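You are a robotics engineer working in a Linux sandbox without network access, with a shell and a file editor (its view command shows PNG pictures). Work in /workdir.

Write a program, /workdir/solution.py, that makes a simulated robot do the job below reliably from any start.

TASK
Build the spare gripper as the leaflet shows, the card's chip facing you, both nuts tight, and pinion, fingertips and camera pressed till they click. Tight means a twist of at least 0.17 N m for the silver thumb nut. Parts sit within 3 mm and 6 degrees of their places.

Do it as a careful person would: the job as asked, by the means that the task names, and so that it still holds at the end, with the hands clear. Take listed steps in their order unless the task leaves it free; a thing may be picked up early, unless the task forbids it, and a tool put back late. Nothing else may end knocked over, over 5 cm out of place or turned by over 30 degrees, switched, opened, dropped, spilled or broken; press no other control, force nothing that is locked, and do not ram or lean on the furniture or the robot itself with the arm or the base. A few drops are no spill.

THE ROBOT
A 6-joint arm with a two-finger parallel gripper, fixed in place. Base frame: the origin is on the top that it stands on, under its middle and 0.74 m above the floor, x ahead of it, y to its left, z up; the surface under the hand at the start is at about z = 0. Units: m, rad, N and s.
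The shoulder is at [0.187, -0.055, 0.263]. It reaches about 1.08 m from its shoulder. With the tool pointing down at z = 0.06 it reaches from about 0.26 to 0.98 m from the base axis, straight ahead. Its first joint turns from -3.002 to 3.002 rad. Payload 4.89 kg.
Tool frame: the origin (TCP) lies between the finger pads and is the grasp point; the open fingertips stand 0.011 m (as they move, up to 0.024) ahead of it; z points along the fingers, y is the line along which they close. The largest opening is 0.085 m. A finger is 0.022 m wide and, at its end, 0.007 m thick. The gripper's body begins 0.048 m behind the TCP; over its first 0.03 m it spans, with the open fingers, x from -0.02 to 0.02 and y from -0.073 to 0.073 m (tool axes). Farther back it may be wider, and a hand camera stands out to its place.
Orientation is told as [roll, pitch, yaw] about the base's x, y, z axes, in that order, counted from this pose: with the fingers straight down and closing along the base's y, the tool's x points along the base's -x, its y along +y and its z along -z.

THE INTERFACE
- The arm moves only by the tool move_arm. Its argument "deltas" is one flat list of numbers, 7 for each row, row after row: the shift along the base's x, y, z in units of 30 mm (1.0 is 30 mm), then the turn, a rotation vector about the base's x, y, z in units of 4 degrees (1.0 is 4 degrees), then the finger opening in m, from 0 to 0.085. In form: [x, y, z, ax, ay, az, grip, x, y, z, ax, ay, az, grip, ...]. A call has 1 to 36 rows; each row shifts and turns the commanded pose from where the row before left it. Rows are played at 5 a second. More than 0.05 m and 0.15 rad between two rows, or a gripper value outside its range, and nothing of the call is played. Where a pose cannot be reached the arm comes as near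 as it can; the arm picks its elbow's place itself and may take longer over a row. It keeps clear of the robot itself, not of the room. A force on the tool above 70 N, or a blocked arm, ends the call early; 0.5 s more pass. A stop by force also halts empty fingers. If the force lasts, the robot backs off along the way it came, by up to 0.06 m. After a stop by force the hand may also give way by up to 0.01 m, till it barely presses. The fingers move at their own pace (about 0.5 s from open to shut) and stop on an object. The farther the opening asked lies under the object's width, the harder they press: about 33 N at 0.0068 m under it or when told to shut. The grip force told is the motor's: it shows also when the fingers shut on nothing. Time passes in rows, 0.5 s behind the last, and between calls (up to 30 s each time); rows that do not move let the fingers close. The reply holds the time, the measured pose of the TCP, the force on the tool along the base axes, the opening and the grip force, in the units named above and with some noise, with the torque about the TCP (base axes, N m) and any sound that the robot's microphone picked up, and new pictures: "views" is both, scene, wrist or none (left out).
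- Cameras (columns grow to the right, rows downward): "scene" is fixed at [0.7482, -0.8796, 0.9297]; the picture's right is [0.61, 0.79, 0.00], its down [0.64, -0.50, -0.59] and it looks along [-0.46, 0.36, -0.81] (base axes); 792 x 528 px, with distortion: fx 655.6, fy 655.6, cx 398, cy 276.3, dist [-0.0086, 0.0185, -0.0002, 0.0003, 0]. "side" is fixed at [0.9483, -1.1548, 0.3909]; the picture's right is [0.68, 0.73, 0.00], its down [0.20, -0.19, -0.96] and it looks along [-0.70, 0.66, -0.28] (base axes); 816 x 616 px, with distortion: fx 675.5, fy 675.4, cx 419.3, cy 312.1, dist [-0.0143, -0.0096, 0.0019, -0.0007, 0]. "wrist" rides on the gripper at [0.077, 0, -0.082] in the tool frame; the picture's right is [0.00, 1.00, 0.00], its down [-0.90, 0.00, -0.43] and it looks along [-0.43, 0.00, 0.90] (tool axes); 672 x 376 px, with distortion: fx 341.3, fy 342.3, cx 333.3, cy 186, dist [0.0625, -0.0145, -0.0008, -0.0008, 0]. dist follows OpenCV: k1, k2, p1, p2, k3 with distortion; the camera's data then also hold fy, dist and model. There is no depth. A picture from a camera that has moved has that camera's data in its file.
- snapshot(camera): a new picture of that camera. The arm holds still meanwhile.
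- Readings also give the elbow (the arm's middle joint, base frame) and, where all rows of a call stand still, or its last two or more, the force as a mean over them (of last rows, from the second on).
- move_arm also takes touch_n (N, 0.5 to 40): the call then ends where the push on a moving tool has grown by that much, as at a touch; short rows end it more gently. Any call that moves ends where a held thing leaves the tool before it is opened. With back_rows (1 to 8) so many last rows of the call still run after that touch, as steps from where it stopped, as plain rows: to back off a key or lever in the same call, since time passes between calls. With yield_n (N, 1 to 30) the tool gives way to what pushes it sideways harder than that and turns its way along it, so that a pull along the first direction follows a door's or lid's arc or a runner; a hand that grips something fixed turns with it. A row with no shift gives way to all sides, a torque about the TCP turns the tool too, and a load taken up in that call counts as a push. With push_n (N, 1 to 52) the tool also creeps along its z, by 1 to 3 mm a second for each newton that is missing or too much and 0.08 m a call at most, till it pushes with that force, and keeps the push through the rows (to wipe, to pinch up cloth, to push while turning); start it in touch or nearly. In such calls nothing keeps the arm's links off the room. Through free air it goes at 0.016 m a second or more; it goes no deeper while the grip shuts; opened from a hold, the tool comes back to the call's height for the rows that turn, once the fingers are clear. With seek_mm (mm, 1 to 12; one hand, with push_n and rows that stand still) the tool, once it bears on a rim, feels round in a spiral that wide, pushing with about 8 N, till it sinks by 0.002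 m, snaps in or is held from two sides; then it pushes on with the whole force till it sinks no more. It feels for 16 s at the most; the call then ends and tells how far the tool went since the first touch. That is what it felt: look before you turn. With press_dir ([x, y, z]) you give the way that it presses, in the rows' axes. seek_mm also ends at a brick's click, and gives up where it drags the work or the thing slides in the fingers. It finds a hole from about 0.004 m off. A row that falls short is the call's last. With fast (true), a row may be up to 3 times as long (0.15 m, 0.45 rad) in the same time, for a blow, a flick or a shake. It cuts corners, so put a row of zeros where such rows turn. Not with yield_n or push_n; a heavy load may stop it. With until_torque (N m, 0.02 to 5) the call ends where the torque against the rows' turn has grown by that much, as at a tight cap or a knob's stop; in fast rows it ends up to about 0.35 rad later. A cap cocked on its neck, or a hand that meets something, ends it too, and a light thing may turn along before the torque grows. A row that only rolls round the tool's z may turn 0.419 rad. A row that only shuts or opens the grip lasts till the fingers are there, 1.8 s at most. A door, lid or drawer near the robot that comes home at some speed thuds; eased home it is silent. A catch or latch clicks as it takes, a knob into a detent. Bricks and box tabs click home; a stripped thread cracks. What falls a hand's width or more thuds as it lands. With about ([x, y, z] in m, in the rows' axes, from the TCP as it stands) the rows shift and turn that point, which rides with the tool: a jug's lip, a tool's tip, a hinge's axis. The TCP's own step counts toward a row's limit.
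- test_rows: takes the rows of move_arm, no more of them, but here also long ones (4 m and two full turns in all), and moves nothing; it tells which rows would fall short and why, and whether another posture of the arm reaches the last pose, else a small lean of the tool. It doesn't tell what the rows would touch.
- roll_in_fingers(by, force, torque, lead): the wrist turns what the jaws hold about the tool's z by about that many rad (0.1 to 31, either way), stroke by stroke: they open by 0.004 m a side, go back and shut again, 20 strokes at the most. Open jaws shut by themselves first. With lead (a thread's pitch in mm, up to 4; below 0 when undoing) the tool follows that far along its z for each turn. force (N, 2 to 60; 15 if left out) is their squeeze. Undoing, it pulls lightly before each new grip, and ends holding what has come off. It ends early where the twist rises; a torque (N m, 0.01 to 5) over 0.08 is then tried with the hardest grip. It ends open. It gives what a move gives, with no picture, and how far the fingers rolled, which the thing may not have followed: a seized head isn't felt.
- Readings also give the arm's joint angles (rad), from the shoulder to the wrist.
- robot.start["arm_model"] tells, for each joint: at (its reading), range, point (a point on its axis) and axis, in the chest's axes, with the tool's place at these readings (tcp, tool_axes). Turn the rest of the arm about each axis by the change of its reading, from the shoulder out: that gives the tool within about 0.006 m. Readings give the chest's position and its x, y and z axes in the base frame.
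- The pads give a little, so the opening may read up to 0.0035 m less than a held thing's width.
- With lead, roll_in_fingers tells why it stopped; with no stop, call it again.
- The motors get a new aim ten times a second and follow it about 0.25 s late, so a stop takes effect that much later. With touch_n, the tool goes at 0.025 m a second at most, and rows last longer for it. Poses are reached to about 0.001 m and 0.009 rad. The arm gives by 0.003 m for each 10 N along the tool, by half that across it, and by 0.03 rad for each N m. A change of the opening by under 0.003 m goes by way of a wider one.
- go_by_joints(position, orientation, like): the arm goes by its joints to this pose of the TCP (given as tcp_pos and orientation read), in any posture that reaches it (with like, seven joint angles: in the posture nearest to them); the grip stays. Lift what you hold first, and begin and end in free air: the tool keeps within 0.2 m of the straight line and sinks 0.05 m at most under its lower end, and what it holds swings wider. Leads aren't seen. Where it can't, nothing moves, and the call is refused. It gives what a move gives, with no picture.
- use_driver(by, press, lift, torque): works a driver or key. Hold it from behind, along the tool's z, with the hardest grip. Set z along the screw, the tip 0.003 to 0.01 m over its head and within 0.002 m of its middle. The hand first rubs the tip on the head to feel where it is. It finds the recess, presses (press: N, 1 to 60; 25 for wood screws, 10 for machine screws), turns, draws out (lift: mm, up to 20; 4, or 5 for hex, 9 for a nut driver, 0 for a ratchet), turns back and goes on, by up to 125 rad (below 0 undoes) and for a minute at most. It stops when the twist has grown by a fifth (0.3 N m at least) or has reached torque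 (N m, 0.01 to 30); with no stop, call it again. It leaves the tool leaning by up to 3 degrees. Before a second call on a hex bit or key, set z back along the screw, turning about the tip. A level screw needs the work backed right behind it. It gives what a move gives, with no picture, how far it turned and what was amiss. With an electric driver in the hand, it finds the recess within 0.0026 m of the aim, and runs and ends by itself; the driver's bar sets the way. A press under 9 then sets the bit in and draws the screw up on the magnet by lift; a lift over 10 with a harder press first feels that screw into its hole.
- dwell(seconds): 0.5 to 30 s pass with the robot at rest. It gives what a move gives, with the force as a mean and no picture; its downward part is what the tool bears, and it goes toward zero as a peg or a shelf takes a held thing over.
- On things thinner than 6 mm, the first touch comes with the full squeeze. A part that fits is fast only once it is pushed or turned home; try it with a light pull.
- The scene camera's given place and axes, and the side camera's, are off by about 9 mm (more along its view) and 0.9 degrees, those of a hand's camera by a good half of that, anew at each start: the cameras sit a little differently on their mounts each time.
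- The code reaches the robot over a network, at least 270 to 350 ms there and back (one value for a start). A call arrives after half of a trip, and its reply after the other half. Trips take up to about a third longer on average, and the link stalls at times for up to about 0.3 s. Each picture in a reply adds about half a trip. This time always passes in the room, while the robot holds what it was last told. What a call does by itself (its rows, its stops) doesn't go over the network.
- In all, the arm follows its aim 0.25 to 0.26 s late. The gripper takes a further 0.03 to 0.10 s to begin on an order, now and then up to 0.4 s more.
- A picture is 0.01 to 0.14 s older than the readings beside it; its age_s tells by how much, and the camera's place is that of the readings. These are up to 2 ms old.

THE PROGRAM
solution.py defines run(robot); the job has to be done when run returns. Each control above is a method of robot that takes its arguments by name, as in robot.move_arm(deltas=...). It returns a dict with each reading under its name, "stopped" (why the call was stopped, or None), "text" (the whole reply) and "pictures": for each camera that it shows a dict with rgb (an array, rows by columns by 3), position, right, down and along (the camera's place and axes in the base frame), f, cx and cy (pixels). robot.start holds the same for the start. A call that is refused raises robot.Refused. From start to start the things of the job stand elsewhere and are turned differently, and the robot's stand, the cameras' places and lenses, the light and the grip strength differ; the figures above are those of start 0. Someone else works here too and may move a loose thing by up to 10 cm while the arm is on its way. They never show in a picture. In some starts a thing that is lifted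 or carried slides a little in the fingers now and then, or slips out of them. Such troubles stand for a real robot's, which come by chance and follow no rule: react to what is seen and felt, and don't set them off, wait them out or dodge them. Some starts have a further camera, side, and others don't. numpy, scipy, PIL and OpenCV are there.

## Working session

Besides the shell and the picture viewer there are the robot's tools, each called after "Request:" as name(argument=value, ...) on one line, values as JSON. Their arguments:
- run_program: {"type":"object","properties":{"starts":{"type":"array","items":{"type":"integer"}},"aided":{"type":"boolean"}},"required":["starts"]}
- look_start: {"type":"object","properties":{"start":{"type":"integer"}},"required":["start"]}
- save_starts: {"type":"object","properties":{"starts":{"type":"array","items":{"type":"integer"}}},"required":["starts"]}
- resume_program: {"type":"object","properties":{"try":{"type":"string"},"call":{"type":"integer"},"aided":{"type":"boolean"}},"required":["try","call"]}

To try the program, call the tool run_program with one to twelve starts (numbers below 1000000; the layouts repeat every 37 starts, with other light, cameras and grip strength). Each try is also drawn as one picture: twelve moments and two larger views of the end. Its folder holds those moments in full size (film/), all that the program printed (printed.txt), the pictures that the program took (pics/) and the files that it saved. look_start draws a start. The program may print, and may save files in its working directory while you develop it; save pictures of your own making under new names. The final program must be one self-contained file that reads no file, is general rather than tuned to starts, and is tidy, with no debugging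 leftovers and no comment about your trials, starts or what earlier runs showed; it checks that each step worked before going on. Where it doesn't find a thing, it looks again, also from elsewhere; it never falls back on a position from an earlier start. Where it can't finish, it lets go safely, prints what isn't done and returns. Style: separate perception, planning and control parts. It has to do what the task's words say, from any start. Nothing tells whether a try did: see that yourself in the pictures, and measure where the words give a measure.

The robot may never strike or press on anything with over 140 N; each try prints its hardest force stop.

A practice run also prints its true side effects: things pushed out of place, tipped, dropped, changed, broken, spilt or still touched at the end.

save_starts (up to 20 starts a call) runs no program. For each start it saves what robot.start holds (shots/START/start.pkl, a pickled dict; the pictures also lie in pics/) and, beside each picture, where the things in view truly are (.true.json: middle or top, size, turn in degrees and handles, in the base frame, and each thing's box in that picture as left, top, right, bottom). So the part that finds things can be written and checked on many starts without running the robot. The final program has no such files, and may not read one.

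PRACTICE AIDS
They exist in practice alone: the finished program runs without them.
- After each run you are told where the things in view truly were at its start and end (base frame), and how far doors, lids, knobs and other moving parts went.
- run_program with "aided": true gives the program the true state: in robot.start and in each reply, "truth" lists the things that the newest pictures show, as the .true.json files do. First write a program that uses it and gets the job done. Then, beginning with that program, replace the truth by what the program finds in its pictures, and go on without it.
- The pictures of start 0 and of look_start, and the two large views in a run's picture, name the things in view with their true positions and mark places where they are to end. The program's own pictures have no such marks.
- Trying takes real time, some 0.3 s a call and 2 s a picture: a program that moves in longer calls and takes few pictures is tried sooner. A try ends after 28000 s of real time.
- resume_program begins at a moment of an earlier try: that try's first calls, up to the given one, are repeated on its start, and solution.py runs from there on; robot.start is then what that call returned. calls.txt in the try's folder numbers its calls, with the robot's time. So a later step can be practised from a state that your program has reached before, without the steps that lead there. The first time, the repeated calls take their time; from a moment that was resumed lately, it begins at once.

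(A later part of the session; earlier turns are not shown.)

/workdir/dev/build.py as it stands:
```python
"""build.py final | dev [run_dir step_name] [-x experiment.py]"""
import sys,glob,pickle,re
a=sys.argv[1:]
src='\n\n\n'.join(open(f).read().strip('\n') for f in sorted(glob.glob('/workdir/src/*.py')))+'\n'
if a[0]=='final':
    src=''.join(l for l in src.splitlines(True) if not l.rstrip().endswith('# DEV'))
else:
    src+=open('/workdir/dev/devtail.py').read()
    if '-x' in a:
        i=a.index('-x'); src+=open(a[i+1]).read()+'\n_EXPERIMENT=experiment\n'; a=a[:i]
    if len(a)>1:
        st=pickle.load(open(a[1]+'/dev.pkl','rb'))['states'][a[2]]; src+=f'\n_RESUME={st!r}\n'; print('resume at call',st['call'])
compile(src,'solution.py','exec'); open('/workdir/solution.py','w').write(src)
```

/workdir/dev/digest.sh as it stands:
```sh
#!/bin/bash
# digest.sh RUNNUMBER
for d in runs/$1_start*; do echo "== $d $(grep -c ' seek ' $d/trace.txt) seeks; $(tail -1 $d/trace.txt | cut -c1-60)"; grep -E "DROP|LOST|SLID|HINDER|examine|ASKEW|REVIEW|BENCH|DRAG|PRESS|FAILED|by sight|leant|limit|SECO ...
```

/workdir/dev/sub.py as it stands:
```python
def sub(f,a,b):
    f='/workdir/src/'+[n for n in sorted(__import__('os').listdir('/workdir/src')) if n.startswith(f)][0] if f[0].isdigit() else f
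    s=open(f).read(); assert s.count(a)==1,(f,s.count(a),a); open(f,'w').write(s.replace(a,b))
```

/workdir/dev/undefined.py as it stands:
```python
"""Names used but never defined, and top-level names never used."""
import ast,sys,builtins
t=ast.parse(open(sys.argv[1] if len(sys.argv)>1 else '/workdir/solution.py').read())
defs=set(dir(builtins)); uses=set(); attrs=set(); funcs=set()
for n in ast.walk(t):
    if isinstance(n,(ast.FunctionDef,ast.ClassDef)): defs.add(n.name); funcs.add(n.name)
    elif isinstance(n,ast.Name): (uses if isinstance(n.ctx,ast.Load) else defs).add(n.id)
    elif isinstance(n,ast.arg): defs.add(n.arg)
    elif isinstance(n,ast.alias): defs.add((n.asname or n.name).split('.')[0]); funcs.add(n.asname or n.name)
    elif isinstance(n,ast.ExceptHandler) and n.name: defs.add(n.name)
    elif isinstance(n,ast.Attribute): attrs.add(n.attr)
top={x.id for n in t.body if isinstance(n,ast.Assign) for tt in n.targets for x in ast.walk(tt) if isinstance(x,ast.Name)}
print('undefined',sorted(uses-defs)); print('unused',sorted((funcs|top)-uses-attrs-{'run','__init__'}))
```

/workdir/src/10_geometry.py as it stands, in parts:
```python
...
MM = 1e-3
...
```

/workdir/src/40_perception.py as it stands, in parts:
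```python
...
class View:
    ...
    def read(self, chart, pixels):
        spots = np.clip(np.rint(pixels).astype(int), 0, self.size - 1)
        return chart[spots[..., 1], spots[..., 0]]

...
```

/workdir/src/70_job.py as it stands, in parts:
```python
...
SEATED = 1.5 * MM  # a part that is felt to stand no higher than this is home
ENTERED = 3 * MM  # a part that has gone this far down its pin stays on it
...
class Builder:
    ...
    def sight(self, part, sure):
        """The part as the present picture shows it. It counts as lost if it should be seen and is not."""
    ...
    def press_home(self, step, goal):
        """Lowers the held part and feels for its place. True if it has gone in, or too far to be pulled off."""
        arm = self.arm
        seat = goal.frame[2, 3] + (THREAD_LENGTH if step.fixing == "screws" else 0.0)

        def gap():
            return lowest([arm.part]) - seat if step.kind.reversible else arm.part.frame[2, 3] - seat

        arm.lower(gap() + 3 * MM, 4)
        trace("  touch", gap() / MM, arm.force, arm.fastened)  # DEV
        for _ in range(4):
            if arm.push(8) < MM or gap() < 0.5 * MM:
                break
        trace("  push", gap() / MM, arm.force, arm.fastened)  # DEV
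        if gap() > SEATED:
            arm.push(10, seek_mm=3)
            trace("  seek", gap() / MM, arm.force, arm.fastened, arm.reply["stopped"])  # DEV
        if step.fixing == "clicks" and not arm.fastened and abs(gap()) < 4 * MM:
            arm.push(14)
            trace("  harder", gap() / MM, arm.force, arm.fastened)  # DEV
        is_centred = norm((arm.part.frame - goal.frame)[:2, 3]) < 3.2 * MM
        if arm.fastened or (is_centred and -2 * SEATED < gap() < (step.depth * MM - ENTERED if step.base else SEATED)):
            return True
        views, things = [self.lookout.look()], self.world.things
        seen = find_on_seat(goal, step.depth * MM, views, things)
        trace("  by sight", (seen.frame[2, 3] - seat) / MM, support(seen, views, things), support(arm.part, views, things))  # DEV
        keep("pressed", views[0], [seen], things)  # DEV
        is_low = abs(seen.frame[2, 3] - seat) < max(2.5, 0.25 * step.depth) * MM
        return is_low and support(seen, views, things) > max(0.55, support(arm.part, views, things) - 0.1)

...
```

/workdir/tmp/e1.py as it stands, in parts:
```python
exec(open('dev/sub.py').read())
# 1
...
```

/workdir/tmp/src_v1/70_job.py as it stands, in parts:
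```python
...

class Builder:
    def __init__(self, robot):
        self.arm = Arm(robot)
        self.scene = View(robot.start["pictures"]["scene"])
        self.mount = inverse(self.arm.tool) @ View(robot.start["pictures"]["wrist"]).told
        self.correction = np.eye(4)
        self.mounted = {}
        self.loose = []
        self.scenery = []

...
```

View /workdir/runs/034_start62/film.png

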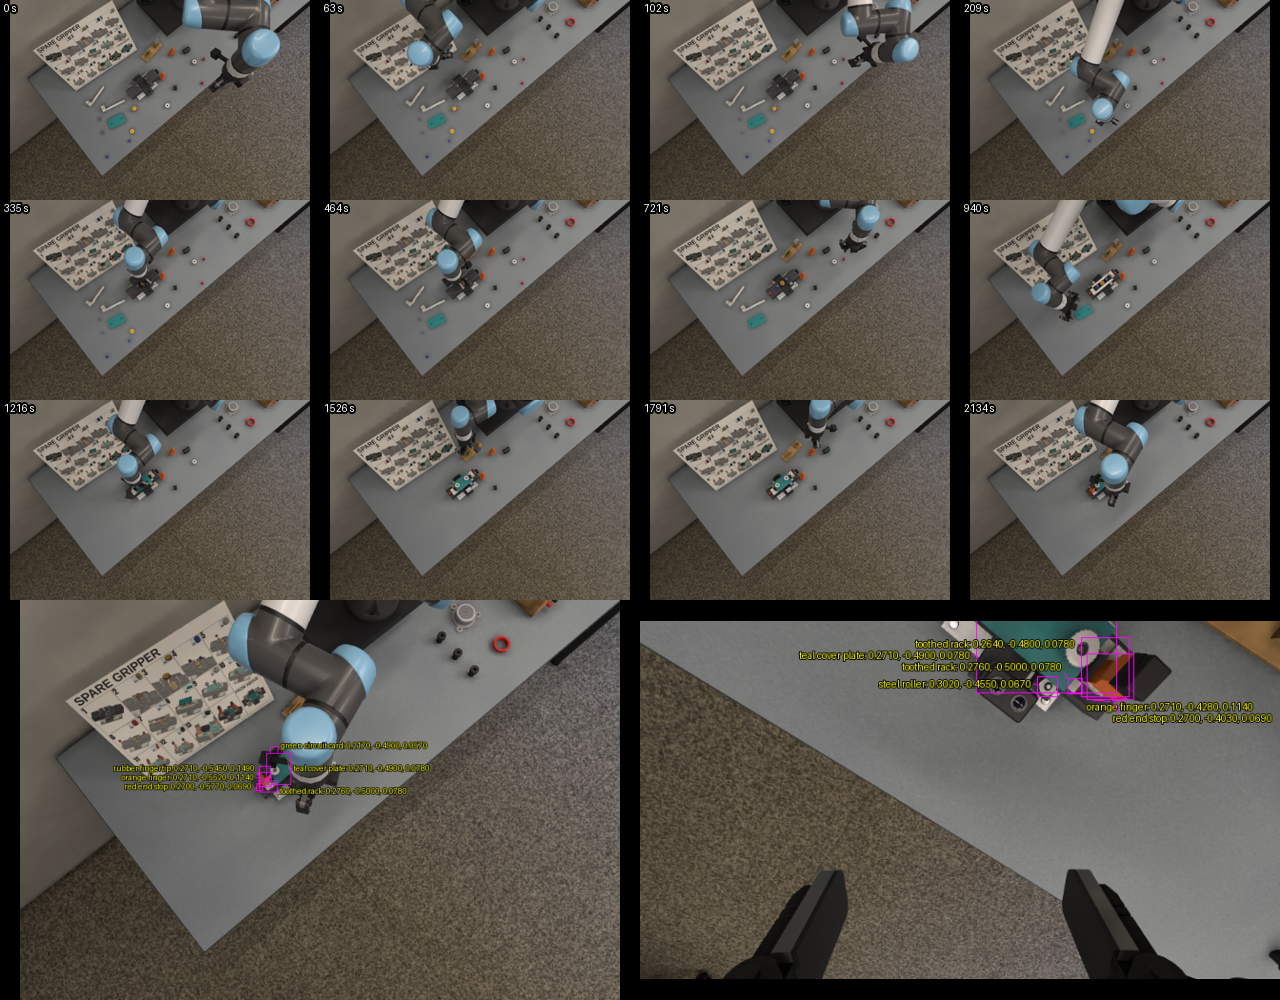

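```bash
cd /workdir && awk '$1>=30 && $1<=85' runs/034_start62/trace.txt | cut -c1-200; echo; sed -n '50,60p' runs/034_start62/calls.txt | cut -c1-250; grep -h -B6 -A2 "by sight" runs/03[1-4]_*/trace.txt | grep -E "by sight|touch|push|seek|pick" | cut -c1-120 | head -40
```

```text
  31 survey [270.5 -489.6] -0.53 21 [cove0.84 hold0.68 card0.26 brac0.67 fing0.80 fing0.79 moto0.78 pini0.61 spac0.84 spac0.84 end 0.92 end 0.87 came0.68 fing0.70 fing0.70 rack0.81 rack0.65 thum0.74 t
  32 motor pick [341.8 -609.3 18.1] w 24.60 yaw -74.95 lean 0.00 0.96 0.50
  33   sight [0.29 0.10 -0.00] 0.65
  34   sight [0.00 0.00 0.00] 0.00
  34 LOST [342.0 -609.2 18.1]
  45   examine motor [431.8 -585.8 18.1] [-0.00 -0.00 1.0] 0.78 [[[431.4 -586.1 18.2] [-0.00 -0.00 1.0] 0.78]]
  46 motor pick [431.4 -586.1 18.2] w 24.60 yaw -74.82 lean 0.00 0.96 0.50
  49   sight [0.09 -0.16 -0.00] 0.66
  50   sight [0.21 -0.23 -0.00] 0.78
  55   sight [-0.01 -0.06 -0.00] 0.86
  56   closed 25.10 [-0.15 0.01 0.62]
  57      > stopped in row 12: the held thing left the tool; the commanded pose is now the measured one
  57 LOST [432.1 -586.4 18.1]
  68   examine motor [432.3 -585.3 18.1] [-0.00 -0.00 1.0] 0.80 [[[431.9 -585.3 18.1] [-0.00 -0.00 1.0] 0.80]]
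  69 motor pick [431.9 -585.3 18.1] w 24.60 yaw -59.80 lean 0.00 0.96 0.50
  72   sight [-0.05 0.38 -0.00] 0.64
  73   sight [0.34 -0.38 -0.00] 0.77
  75   sight [0.07 -0.08 0.00] 0.81
  76   closed 25.00 [-0.13 0.14 0.52]
  78   put goal [-0.00 -0.00 1.0] yaw -75.03 lean 0.11 0.50
  82   touch -0.30 [0.40 0.60 0.50] False
  83   push -0.30 [-0.70 1.6 6.1] False

50 214.6 s move_arm
51 218.2 s move_arm
52 219.3 s move_arm
53 220.4 s move_arm
54 221.6 s move_arm
55 222.8 s move_arm
56 224.9 s move_arm
57 228.3 s move_arm
58 229.2 s test_rows
59 232.7 s move_arm
60 239.5 s move_arm
 419   touch 17.44 [0.40 -0.40 0.50] False
 422   push 3.55 [2.9 0.01 8.1] False
 423      > the tool went since the first touch: [0.0003, 0.0012, 0.0002] stopped in row 5: it sank and bears again, or 
 423   seek 3.65 [1.1 -0.16 7.5] False stopped in row 5: it sank and bears again, or is held from two sides; the command
 424   by sight 1.02 0.37 0.14
 439   touch 18.44 [0.10 0.70 1.1] False
 440   push 18.44 [-0.30 2.0 7.5] False
 441      > the tool went since the first touch: [0.0015, 0.0, -0.015] stopped in row 5: it sank and bears again, or is 
 441   seek 3.25 [0.18 0.80 6.3] False stopped in row 5: it sank and bears again, or is held from two sides; the command
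 442   by sight 1.35 0.41 0.18
 454   touch 18.25 [0.40 0.00 0.40] False
 455   push 18.25 [-0.20 1.4 7.1] False
 456      > the tool went since the first touch: [-0.0032, 0.0007, -0.0148] stopped in row 5: it sank and bears again, o
 456   seek 3.66 [0.14 0.72 6.8] False stopped in row 5: it sank and bears again, or is held from two sides; the command
 457   by sight 1.83 0.31 0.14
 463   touch 18.54 [0.10 0.00 -0.60] False
 464   push 18.34 [0.05 -0.42 7.0] False
 465      > the tool went since the first touch: [-0.0018, -0.0013, -0.015] stopped in row 5: it sank and bears again, o
 465   seek 3.24 [-0.02 0.70 6.3] False stopped in row 5: it sank and bears again, or is held from two sides; the comman
 466   by sight 8.72 0.37 0.29
 478   touch 3.54 [0.70 0.30 -0.50] False
 479   push 3.14 [3.1 0.29 6.6] False
 480      > the tool went since the first touch: [-0.001, 0.0005, -0.0039]
 480   seek -0.66 [0.02 -0.12 7.8] False None
 481   by sight 11.96 0.17 0.12
 279   touch 3.64 [0.00 -0.90 -0.10] False
 280   push 3.26 [-0.42 0.20 7.1] False
 281      > the tool went since the first touch: [-0.0013, 0.0012, 0.0002] stopped in row 5: it sank and bears again, or
 281   seek 2.98 [-0.79 -0.58 7.2] False stopped in row 5: it sank and bears again, or is held from two sides; the comma
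 282   by sight 0.26 0.96 0.17
 286 left nut pick [459.6 -376.1 8.4] w 23.90 yaw -59.93 lean 0.00 1.10 0.50
```

```bash
cd /workdir && python3 - <<'E'
exec(open('dev/sub.py').read())
sub('70', """        if arm.fastened or (is_centred and -2 * SEATED < gap() < (step.depth * MM - ENTERED if step.base else SEATED)):
            return True
""", """        if arm.fastened or (is_centred and -2 * SEATED < gap() < leeway(step)):
            return True
""")
sub('70', '''class Builder:
''', '''def leeway(step):
    """How high over its seat a part may be felt to stand, and still be let go and checked by sight."""
    if step.base:  # to pull it off again could pull out the part that carries it
        return step.depth * MM - ENTERED
    if not step.kind.stands:  # only its socket can hold it for a new grip
        return step.depth * MM / 2
    return SEATED


class Builder:
''')
sub('70', '''"""Lowers the held part and feels for its place. True if it has gone in, or too far to be pulled off."""''',
 '''"""Lowers the held part and feels for its place. True if it has gone in far enough to be let go."""''')
E
python3 dev/build.py dev && python3 dev/undefined.py; cat dev/devtail.py | head -90
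```

```text
undefined []
unused ['_SHOW', '__getattr__', '_b64']


# ---- development harness
import pickle as _pickle, time as _time, base64 as _b64, traceback as _tb
_KEPT=[]; _LINES=[]; _CALLS=[0]; _T0=_time.time(); _SHOW=[]
KINDS={k.name:k for k in (HOUSING,HOLDER,MOTOR,PINION,SPACER,ROLLER,STOP,RACK,COVER,NUT,BRACKET,CARD,FINGER,TIP,CAMERA,LEAFLET,BASE_PLATE)}
def _fmt(x):
    if isinstance(x,(float,np.floating)): return f"{x:.2f}"
    if isinstance(x,(list,tuple,np.ndarray)): return "["+" ".join(_fmt(v) if not isinstance(v,(float,np.floating)) or abs(v)<1 else f"{v:.1f}" for v in x)+"]"
    return str(x)
def trace(*a): _LINES.append(f"{_CALLS[0]:4d} "+" ".join(_fmt(x) for x in a))
_PLAIN=('time','tcp_pos','orientation','force','moment','opening','finger_force','joint angles','elbow','chest position','chest axes','mean force','joints allow','stopped in row','hardest press','stops so far')
_REPLIES=[]
def trace_reply(r):
    _REPLIES.append((_CALLS[0],{k:v for k,v in r.items() if k not in('pictures',)}))
    ex=[l[:230] for l in r['text'].split('\n') if not l.startswith(_PLAIN) or (l.startswith('stopped in row') and 'as much as was asked' not in l)]
    if ex: trace("     >",*ex)
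def _pack(t): return (t.kind.name,t.frame,getattr(t.kind,'opening',None))
def keep(tag,view,things,others=()):
    _KEPT.append(dict(tag=tag,call=getattr(view,'call',_CALLS[0]),picture=view.picture,camera=view.camera,rider=getattr(view,'hand',None),things=[_pack(t) for t in things],others=[_pack(t) for t in others]))
_view_init=View.__init__
def _init(self,picture,riders=(),*a,**k):
    _view_init(self,picture,riders,*a,**k); self.call=_CALLS[0]
    self.picture=dict(picture,rgb=cv2.imencode('.png',picture['rgb'])[1].tobytes())
    self.hand=(riders[0].frame,_REPLIES[-1][1]['opening']) if len(riders) else None
View.__init__=_init
_STATES={}
def _state(v):
    if isinstance(v,Thing): return ('thing',v.kind.name,v.frame.tolist())
    if isinstance(v,np.ndarray): return ('array',v.tolist())
    if isinstance(v,dict): return ('dict',{k:_state(x) for k,x in v.items()})
    if isinstance(v,list): return ('list',[_state(x) for x in v])
    return ('plain',float(v) if isinstance(v,np.floating) else v)
def _unstate(s):
    if s[0]=='thing': return Thing(KINDS[s[1]],np.array(s[2]))
    if s[0]=='array': return np.array(s[1])
    if s[0]=='dict': return {k:_unstate(x) for k,x in s[1].items()}
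    if s[0]=='list': return [_unstate(x) for x in s[1]]
    return s[1]
def checkpoint(b,name):
    _STATES[name]=dict(call=_CALLS[0],world={k:_state(v) for k,v in vars(b.world).items()},lookout={k:_state(getattr(b.lookout,k)) for k in('bench_middle','mount','correction')},arm={k:_state(getattr(b.arm,k)) for k in('aim','doubt','asked_opening')},start=_START[0])
class _Counting:
    def __init__(s,robot): s._r=robot; s.start=robot.start; s.Refused=robot.Refused
    def __getattr__(s,n):
        f=getattr(s._r,n)
        def g(**k):
            _CALLS[0]+=1; return f(**k)
        return g
_START=[None]; _run=run; _RESUME=None; _EXPERIMENT=None
def run(robot):
    robot=_Counting(robot)
    try:
        if _RESUME:
            _CALLS[0]=_RESUME['call']; _START[0]=_RESUME['start']
            def resumed(b,robot):
                robot.start=dict(robot.start,**_RESUME['start'])
                b.world=World(**{k:_unstate(v) for k,v in _RESUME['world'].items()}); b.arm=Arm(robot,b.world)
                b.lookout=Lookout.__new__(Lookout); b.lookout.arm=b.arm; b.lookout.world=b.world; b.misses=0; b.tried=[]; b.lookout.first_views=[]; b.has_slid=False; b.missing=None
                for part in('lookout','arm'):
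                    for k,v in _RESUME[part].items(): setattr(getattr(b,part),k,_unstate(v))
            Builder.__init__=resumed; Lookout.survey=lambda self:None
        else: _START[0]={k:robot.start[k] for k in('arm_model','chest position')}
        if _EXPERIMENT: _EXPERIMENT(Builder(robot))
        else: _run(robot)
    except Exception:
        trace(_tb.format_exc()); print(_tb.format_exc()[-600:])
    finally:
        trace('real time',_time.time()-_T0,'cpu',_time.process_time(),'rss',__import__('resource').getrusage(0).ru_maxrss//1024)
        open('trace.txt','w').write("\n".join(_LINES)+"\n")
        _pickle.dump(dict(kept=_KEPT,states=_STATES,replies=_REPLIES),open('dev.pkl','wb'))
```

Request:
run_program(starts=[62,78,80,81,83,85])

```text
start 62: the program ran to its end; ended at 1595 s after 494 calls; force stops 0; side effects: none; picture: runs/035_start62/film.png
truly, at the start (base frame, m): gear motor middle [0.341, -0.61, 0.019], turned 79.0 degrees; teal cover plate middle [0.329, -0.729, 0.004], turned 78.0 degrees; blue spacer middle [0.458, -0.742, 0.006], turned 54.0 degrees; steel roller middle [0.259, -0.795, 0.005], turned 89.0 degrees; red end stop middle [0.473, -0.224, 0.007], turned 64.0 degrees; toothed rack middle [0.241, -0.685, 0.016], turned 78.0 degrees; orange finger middle [0.303, -0.376, 0.037], turned 101.0 degrees; blue spacer middle [0.447, -0.887, 0.006], turned 98.0 degrees; steel roller middle [0.329, -0.828, 0.005], turned 81.0 degrees; red end stop middle [0.372, -0.121, 0.007], turned 86.0 degrees; toothed rack middle [0.137, -0.73, 0.016], turned 107.0 degrees; orange finger middle [0.227, -0.242, 0.037], turned 62.0 degrees; green circuit card middle [0.146, -0.353, 0.031], turned 100.0 degrees; camera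 bracket middle [0.132, -0.279, 0.045], turned 100.0 degrees; brass pinion middle [0.427, -0.698, 0.005], turned 70.0 degrees; rubber fingertip middle [0.395, -0.359, 0.012], turned 57.0 degrees
truly, at the end (base frame, m): gear motor middle [0.27, -0.49, 0.053], turned 79.0 degrees; teal cover plate middle [0.27, -0.489, 0.078], turned 90.0 degrees; blue spacer middle [0.27, -0.52, 0.068], turned 40.0 degrees; steel roller middle [0.238, -0.525, 0.067], turned 117.0 degrees; red end stop middle [0.27, -0.577, 0.069], turned 18.0 degrees; toothed rack middle [0.276, -0.5, 0.078], turned 90.0 degrees; orange finger middle [0.27, -0.428, 0.114], turned -90.0 degrees; blue spacer middle [0.27, -0.46, 0.068], turned 82.0 degrees; steel roller middle [0.302, -0.455, 0.067], turned 112.0 degrees; red end stop middle [0.27, -0.403, 0.069], turned 57.0 degrees; toothed rack middle [0.264, -0.48, 0.078], turned -90.0 degrees; orange finger middle [0.27, -0.551, 0.114], turned 90.0 degrees; green circuit card middle [0.217, -0.49, 0.057], turned 90.0 degrees; camera bracket middle [0.326, -0.49, 0.07], turned 90.0 degrees; brass pinion middle [0.27, -0.49, 0.068], turned 71.0 degrees; rubber fingertip middle [0.27, -0.544, 0.149], turned 90.0 degrees
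The gripper is built.

start 78: the program ran to its end; ended at 1698 s after 481 calls; force stops 0; side effects: none; picture: runs/035_start78/film.png
truly, at the start (base frame, m): gear motor middle [0.388, -0.558, 0.019], turned 118.0 degrees; teal cover plate middle [0.319, -0.67, 0.004], turned 88.0 degrees; blue spacer middle [0.404, -0.732, 0.006], turned 66.0 degrees; steel roller middle [0.352, -0.815, 0.005], turned 61.0 degrees; red end stop middle [0.326, -0.307, 0.007], turned 59.0 degrees; toothed rack middle [0.235, -0.728, 0.016], turned 86.0 degrees; orange finger middle [0.286, -0.304, 0.037], turned 95.0 degrees; blue spacer middle [0.481, -0.767, 0.006], turned 73.0 degrees; steel roller middle [0.301, -0.795, 0.005], turned 54.0 degrees; red end stop middle [0.369, -0.187, 0.007], turned 85.0 degrees; toothed rack middle [0.163, -0.697, 0.016], turned 82.0 degrees; orange finger middle [0.287, -0.225, 0.037], turned 62.0 degrees; green circuit card middle [0.188, -0.317, 0.031], turned 103.0 degrees; camera bracket middle [0.17, -0.244, 0.045], turned 103.0 degrees; brass pinion middle [0.333, -0.75, 0.005], turned 56.0 degrees; rubber fingertip middle [0.27, -0.354, 0.012], turned 83.0 degrees
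truly, at the end (base frame, m): gear motor middle [0.27, -0.49, 0.053], turned 103.0 degrees; teal cover plate middle [0.271, -0.49, 0.078], turned 90.0 degrees; blue spacer middle [0.27, -0.52, 0.068], turned 51.0 degrees; steel roller middle [0.238, -0.525, 0.067], turned 91.0 degrees; red end stop middle [0.27, -0.403, 0.069], turned -16.0 degrees; toothed rack middle [0.276, -0.5, 0.078], turned 90.0 degrees; orange finger middle [0.27, -0.552, 0.114], turned 90.0 degrees; blue spacer middle [0.27, -0.46, 0.068], turned 58.0 degrees; steel roller middle [0.302, -0.455, 0.067], turned 78.0 degrees; red end stop middle [0.27, -0.577, 0.069], turned 52.0 degrees; toothed rack middle [0.264, -0.48, 0.078], turned -90.0 degrees; orange finger middle [0.27, -0.428, 0.114], turned -90.0 degrees; green circuit card middle [0.217, -0.49, 0.057], turned 90.0 degrees; camera bracket middle [0.326, -0.49, 0.07], turned 90.0 degrees; brass pinion middle [0.27, -0.49, 0.068], turned 57.0 degrees; rubber fingertip middle [0.27, -0.435, 0.149], turned 90.0 degrees
The gripper is built.

start 80: the program ran to its end; ended at 1519 s after 459 calls; force stops 0; side effects: none; picture: runs/035_start80/film.png
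truly, at the start (base frame, m): gear motor middle [0.383, -0.579, 0.019], turned 74.0 degrees; teal cover plate middle [0.328, -0.687, 0.004], turned 92.0 degrees; blue spacer middle [0.387, -0.692, 0.006], turned 51.0 degrees; steel roller middle [0.461, -0.705, 0.005], turned 107.0 degrees; red end stop middle [0.449, -0.318, 0.007], turned 116.0 degrees; toothed rack middle [0.241, -0.757, 0.016], turned 85.0 degrees; orange finger middle [0.372, -0.378, 0.037], turned 91.0 degrees; blue spacer middle [0.415, -0.794, 0.006], turned 121.0 degrees; steel roller middle [0.364, -0.836, 0.005], turned 128.0 degrees; red end stop middle [0.378, -0.058, 0.007], turned 101.0 degrees; toothed rack middle [0.106, -0.725, 0.016], turned 115.0 degrees; orange finger middle [0.265, -0.362, 0.037], turned 54.0 degrees; green circuit card middle [0.145, -0.401, 0.031], turned 57.0 degrees; camera bracket middle [0.185, -0.338, 0.045], turned 57.0 degrees; brass pinion middle [0.418, -0.748, 0.005], turned 103.0 degrees; rubber fingertip middle [0.258, -0.275, 0.012], turned 115.0 degrees
truly, at the end (base frame, m): gear motor middle [0.27, -0.49, 0.053], turned 58.0 degrees; teal cover plate middle [0.27, -0.49, 0.078], turned 90.0 degrees; blue spacer middle [0.27, -0.46, 0.068], turned -10.0 degrees; steel roller middle [0.302, -0.455, 0.067], turned 138.0 degrees; red end stop middle [0.27, -0.403, 0.069], turned 101.0 degrees; toothed rack middle [0.276, -0.499, 0.078], turned 90.0 degrees; orange finger middle [0.27, -0.552, 0.114], turned 90.0 degrees; blue spacer middle [0.27, -0.52, 0.068], turned 106.0 degrees; steel roller middle [0.238, -0.525, 0.067], turned 159.0 degrees; red end stop middle [0.27, -0.577, 0.069], turned 42.0 degrees; toothed rack middle [0.264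, -0.48, 0.078], turned -90.0 degrees; orange finger middle [0.269, -0.428, 0.114], turned -90.0 degrees; green circuit card middle [0.217, -0.49, 0.057], turned 90.0 degrees; camera bracket middle [0.326, -0.49, 0.07], turned 90.0 degrees; brass pinion middle [0.27, -0.49, 0.068], turned 110.0 degrees; rubber fingertip middle [0.269, -0.435, 0.149], turned -90.0 degrees
The gripper is built.

start 81: the program ran to its end; ended at 1911 s after 559 calls; force stops 0; side effects: none; picture: runs/035_start81/film.png
truly, at the start (base frame, m): gear motor middle [0.448, -0.579, 0.019], turned 72.0 degrees; teal cover plate middle [0.315, -0.661, 0.004], turned 83.0 degrees; blue spacer middle [0.464, -0.809, 0.006], turned 90.0 degrees; steel roller middle [0.286, -0.743, 0.005], turned 54.0 degrees; red end stop middle [0.352, -0.269, 0.007], turned 85.0 degrees; toothed rack middle [0.232, -0.753, 0.016], turned 87.0 degrees; orange finger middle [0.354, -0.362, 0.037], turned 90.0 degrees; blue spacer middle [0.325, -0.896, 0.006], turned 60.0 degrees; steel roller middle [0.258, -0.924, 0.005], turned 112.0 degrees; red end stop middle [0.423, -0.104, 0.007], turned 57.0 degrees; toothed rack middle [0.187, -0.782, 0.016], turned 94.0 degrees; orange finger middle [0.278, -0.221, 0.037], turned 118.0 degrees; green circuit card middle [0.174, -0.273, 0.031], turned 83.0 degrees; camera bracket middle [0.181, -0.198, 0.045], turned 83.0 degrees; brass pinion middle [0.417, -0.695, 0.005], turned 102.0 degrees; rubber fingertip middle [0.313, -0.307, 0.012], turned 127.0 degrees
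truly, at the end (base frame, m): gear motor middle [0.268, -0.49, 0.053], turned 57.0 degrees; teal cover plate middle [0.268, -0.49, 0.078], turned 90.0 degrees; blue spacer middle [0.269, -0.52, 0.068], turned 74.0 degrees; steel roller middle [0.236, -0.525, 0.067], turned 56.0 degrees; red end stop middle [0.269, -0.403, 0.069], turned 116.0 degrees; toothed rack middle [0.274, -0.499, 0.078], turned 90.0 degrees; orange finger middle [0.268, -0.427, 0.114], turned -90.0 degrees; blue spacer middle [0.268, -0.46, 0.068], turned 46.0 degrees; steel roller middle [0.3, -0.455, 0.067], turned 97.0 degrees; red end stop middle [0.269, -0.576, 0.069], turned -4.0 degrees; toothed rack middle [0.263, -0.479, 0.078], turned -90.0 degrees; orange finger middle [0.268, -0.551, 0.114], turned 90.0 degrees; green circuit card middle [0.216, -0.49, 0.057], turned 90.0 degrees; camera bracket middle [0.325, -0.49, 0.07], turned 90.0 degrees; brass pinion middle [0.268, -0.49, 0.068], turned 103.0 degrees; rubber fingertip middle [0.268, -0.544, 0.149], turned -90.0 degrees
The gripper is built.

start 83: the program ran to its end; ended at 1536 s after 471 calls; force stops 0; side effects: none; picture: runs/035_start83/film.png
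truly, at the start (base frame, m): gear motor middle [0.437, -0.631, 0.019], turned 125.0 degrees; teal cover plate middle [0.335, -0.661, 0.004], turned 89.0 degrees; blue spacer middle [0.465, -0.803, 0.006], turned 52.0 degrees; steel roller middle [0.463, -0.73, 0.005], turned 69.0 degrees; red end stop middle [0.307, -0.177, 0.007], turned 105.0 degrees; toothed rack middle [0.244, -0.749, 0.016], turned 99.0 degrees; orange finger middle [0.261, -0.336, 0.037], turned 121.0 degrees; blue spacer middle [0.375, -0.871, 0.006], turned 61.0 degrees; steel roller middle [0.331, -0.794, 0.005], turned 123.0 degrees; red end stop middle [0.37, -0.184, 0.007], turned 56.0 degrees; toothed rack middle [0.168, -0.753, 0.016], turned 90.0 degrees; orange finger middle [0.247, -0.208, 0.037], turned 54.0 degrees; green circuit card middle [0.185, -0.389, 0.031], turned 84.0 degrees; camera bracket middle [0.192, -0.314, 0.045], turned 84.0 degrees; brass pinion middle [0.4, -0.731, 0.005], turned 74.0 degrees; rubber fingertip middle [0.38, -0.307, 0.012], turned 107.0 degrees
truly, at the end (base frame, m): gear motor middle [0.27, -0.49, 0.053], turned 125.0 degrees; teal cover plate middle [0.271, -0.489, 0.078], turned 90.0 degrees; blue spacer middle [0.271, -0.52, 0.068], turned 38.0 degrees; steel roller middle [0.238, -0.525, 0.067], turned 98.0 degrees; red end stop middle [0.27, -0.403, 0.069], turned 60.0 degrees; toothed rack middle [0.276, -0.5, 0.078], turned 90.0 degrees; orange finger middle [0.269, -0.552, 0.114], turned 90.0 degrees; blue spacer middle [0.27, -0.459, 0.068], turned 46.0 degrees; steel roller middle [0.302, -0.455, 0.067], turned 152.0 degrees; red end stop middle [0.27, -0.577, 0.069], turned 12.0 degrees; toothed rack middle [0.264, -0.48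, 0.078], turned -90.0 degrees; orange finger middle [0.27, -0.429, 0.114], turned -90.0 degrees; green circuit card middle [0.217, -0.49, 0.057], turned 89.0 degrees; camera bracket middle [0.326, -0.49, 0.07], turned 90.0 degrees; brass pinion middle [0.27, -0.49, 0.068], turned 74.0 degrees; rubber fingertip middle [0.27, -0.436, 0.149], turned 91.0 degrees
The gripper is built.

start 85: the program ran to its end; ended at 1659 s after 518 calls; force stops 0; side effects: none; picture: runs/035_start85/film.png
truly, at the start (base frame, m): gear motor middle [0.329, -0.588, 0.019], turned 128.0 degrees; teal cover plate middle [0.331, -0.691, 0.004], turned 78.0 degrees; blue spacer middle [0.391, -0.79, 0.006], turned 117.0 degrees; steel roller middle [0.476, -0.766, 0.005], turned 85.0 degrees; red end stop middle [0.35, -0.262, 0.007], turned 116.0 degrees; toothed rack middle [0.234, -0.781, 0.016], turned 94.0 degrees; orange finger middle [0.19, -0.394, 0.037], turned 85.0 degrees; blue spacer middle [0.289, -0.865, 0.006], turned 80.0 degrees; steel roller middle [0.329, -0.902, 0.005], turned 128.0 degrees; red end stop middle [0.417, -0.236, 0.007], turned 90.0 degrees; toothed rack middle [0.125, -0.746, 0.016], turned 122.0 degrees; orange finger middle [0.286, -0.228, 0.037], turned 110.0 degrees; green circuit card middle [0.146, -0.311, 0.031], turned 81.0 degrees; camera bracket middle [0.156, -0.237, 0.045], turned 81.0 degrees; brass pinion middle [0.423, -0.689, 0.005], turned 73.0 degrees; rubber fingertip middle [0.444, -0.452, 0.012], turned 60.0 degrees
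truly, at the end (base frame, m): gear motor middle [0.27, -0.49, 0.053], turned 69.0 degrees; teal cover plate middle [0.27, -0.491, 0.078], turned 90.0 degrees; blue spacer middle [0.269, -0.52, 0.068], turned 103.0 degrees; steel roller middle [0.238, -0.525, 0.067], turned 116.0 degrees; red end stop middle [0.27, -0.577, 0.069], turned 86.0 degrees; toothed rack middle [0.264, -0.48, 0.078], turned -90.0 degrees; orange finger middle [0.27, -0.428, 0.114], turned -90.0 degrees; blue spacer middle [0.27, -0.46, 0.068], turned 79.0 degrees; steel roller middle [0.302, -0.455, 0.067], turned -67.0 degrees; red end stop middle [0.27, -0.403, 0.069], turned 60.0 degrees; toothed rack middle [0.276, -0.5, 0.078], turned 90.0 degrees; orange finger middle [0.27, -0.552, 0.114], turned 90.0 degrees; green circuit card middle [0.217, -0.49, 0.057], turned 90.0 degrees; camera bracket middle [0.326, -0.49, 0.07], turned 90.0 degrees; brass pinion middle [0.27, -0.49, 0.068], turned 75.0 degrees; rubber fingertip middle [0.27, -0.435, 0.149], turned 90.0 degrees
The gripper is built.
```

```bash
cd /workdir; dev/digest.sh 035 | head -60; python3 dev/steps.py 035_start81 | cut -c1-200
```

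```text
== runs/035_start62 1 seeks;  494 real time 1476.70 cpu 104.88 rss 456
== runs/035_start78 2 seeks;  481 real time 1582.60 cpu 118.34 rss 468
 137 LOST [301.3 -627.2 73.7]
 150   examine roller [288.9 -655.5 7.7] [-1.0 -0.00 -0.00] 0.00 [[[301.6 -679.5 12.1] [-0.01 0.02 1.00] 0.73]]
== runs/035_start80 0 seeks;  459 real time 1389.68 cpu 106.42 rss 459
== runs/035_start81 7 seeks;  559 real time 1834.70 cpu 121.29 rss 457
 342   by sight 20.33 0.47 0.50
 359   by sight 8.12 0.42 0.65
 377   by sight 18.33 0.36 0.49
 383   SLID [0.41 -0.00 -0.31] [-5.8 0.00 0.00] 0.79
 394   by sight 3.10 0.48 0.48
== runs/035_start83 0 seeks;  471 real time 1403.25 cpu 104.35 rss 457
== runs/035_start85 0 seeks;  518 real time 1547.35 cpu 120.58 rss 600
 429 LOST [443.8 -452.0 11.6]
 442   examine fingertip [401.8 -394.6 11.6] [-0.00 0.00 1.0] 0.55 [[[401.8 -394.5 11.6] [0.00 -0.00 1.0] 0.55]]
== 035_start81
   31 survey [268.4 -489.4] -0.73 21 [cove0.89 hold0.79 card0.15 brac0.67 fing0.85 fing0.82 moto0.80 pini0.66 spac0.93 spac0.89 end 0.96 end 0.91 came0.74 fing0.76 fing0.72 rack0.89 rack0.78 thum0.77 
32 motor w25 y-60 l0 s.70.81.81 >y-75 t-0.1 p-0.2 P0.4/.73
53 pinion w24 y-75 l0 s.75.71.69 >y-75 t-0.5 p-0.6 P0.1/.74!
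72 lspacer w14 y-75 l0 s.87.87.86 >y-90 t30.9 p30.6
   89 > the tool went since the first touch: [0.001, 0.0009, -0.0307] stopped in row 5: it sank and bears again, or is held from two sides; the commanded pose is now the measured one
 S-0.3 P1.1/.76
93 rspacer w14 y-75 l10 s.90.87.86 >y-90 t25.0 p-0.0 P-0.5/.87
116 broller w16 y-45 l0 s.83.86.36 >y-45 t9.2 p-0.3 P0.8/.80
139 froller w16 y-105 l20 s.77.77.60 >y-120 t9.5 p-0.0 P0.4/.85
159 lstop w14 y-30 l0 s.94.88.94 >y-90 t-0.0 p-0.1 P-0.5/.91
180 rstop w14 y-105 l0 s.98.95.96 >y-75 t-0.0 p-0.1 P-0.2/.92
201 lrack w12 y-3 l10 s.79.78.62 >y-0 sl[],0.00 t-0.4 p-0.5 h0.0 P0.5/.78
226 rrack w12 y4 l30 s.82.78.76 >y180 sl[],0.00 t-0.0 p-0.2 h0.1 P-0.1/.88
246 cover w56 y-97 l0 s.95.98.97 >y-90 t-0.3 p-0.4 P0.1/.95
264 lnut w24 y-60 l0 s.70.85.85 >y-90 t4.2 p-0.4 n4.4 n0.7 n0.7T P2.1/.71! P0.2/.72x3!
293 rnut w24 y-60 l0 s.71.85.84 >y-90 t-0.3 p-0.3 n2.8 n2.4 n3.0T n3.3T n3.3T n2.8T P0.9/.71!
325 bracket w28 y-6 l21 s.78.68.67 >y-0 t17.7 p17.5
   341 > the tool went since the first touch: [0.0006, 0.002, -0.0012]
 S16.2
   342 by sight 20.33 0.47 0.50
 >y-0 t16.7 p16.5
   358 > the tool went since the first touch: [0.0078, 0.0011, -0.0457] stopped in row 5: it sank and bears again, or is held from two sides; the commanded pose is now the measured one
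 S-29.4
   359 by sight 8.12 0.42 0.65
 >y-0
   367 SUSPECT bracket False
 t16.2 p15.9
   376 > the tool went since the first touch: [0.0012, -0.002, -0.0179] stopped in row 5: it sank and bears again, or is held from two sides; the commanded pose is now the measured one
 S-1.6
   377 by sight 18.33 0.36 0.49
   383 SUSPECT bracket True
   383 SLID [0.41 -0.00 -0.31] [-5.8 0.00 0.00] 0.79
 >y-0 t16.5 p16.4
   393 > the tool went since the first touch: [0.0009, -0.0024, -0.0004]
 S15.8
   394 by sight 3.10 0.48 0.48
 >y-0 t15.7 p15.6
   403 > the tool went since the first touch: [0.004, 0.0002, -0.0181] stopped in row 5: it sank and bears again, or is held from two sides; the commanded pose is now the measured one
 S-2.3 P-1.5/.84
407 card w36 y-6 l11 s.35.54.88 >y-0 t15.0 p14.8
   428 > the tool went since the first touch: [0.0015, -0.0013, -0.015] stopped in row 5: it sank and bears again, or is held from two sides; the commanded pose is now the measured one
 S0.1 P2.9/.88 P0.2/.53x3
438 lfinger w20 y-62 l0 s.78.77.80 >y-90 sl[],-0.03 t-0.1 p-0.3 h-0.2 P0.5/.71
461 rfinger w20 y90 l0 s.82.83.83 >y-90 sl[],-0.09 t-0.3 p-0.4 h0.2 P0.1/.77
485 lfingert w16 y-143 l0 s.86.85.91 >y-0 sl[0.13],0.37 t11.9 p0.6 h-0.2 P-0.0/.81!
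509 rfingert w16 y-145 l0 s.87.94.91 >y-0 sl[0.88],0.65 t0.6 p0.4 h0.3 P0.3/.82!
530 camera w23 y-68 l0 s.89.84.85 >y-90 t0.6 p0.5 P0.5/.83! sl[0.47],0.69 sl[1.2],0.92
   558 inspect [moto-1.00 pini-1.00 spac-1.00 spac-1.00 roll0.75 roll0.61 end 0.88 end 0.80 rack0.35 rack0.18 cove0.79 thum0.72 thum0.77 brac0.83 card0.61 fing0.80 fing0.78 fing0.67 fing0.64 came0.59]
   559 real time 1834.70 cpu 121.29 rss 457
```

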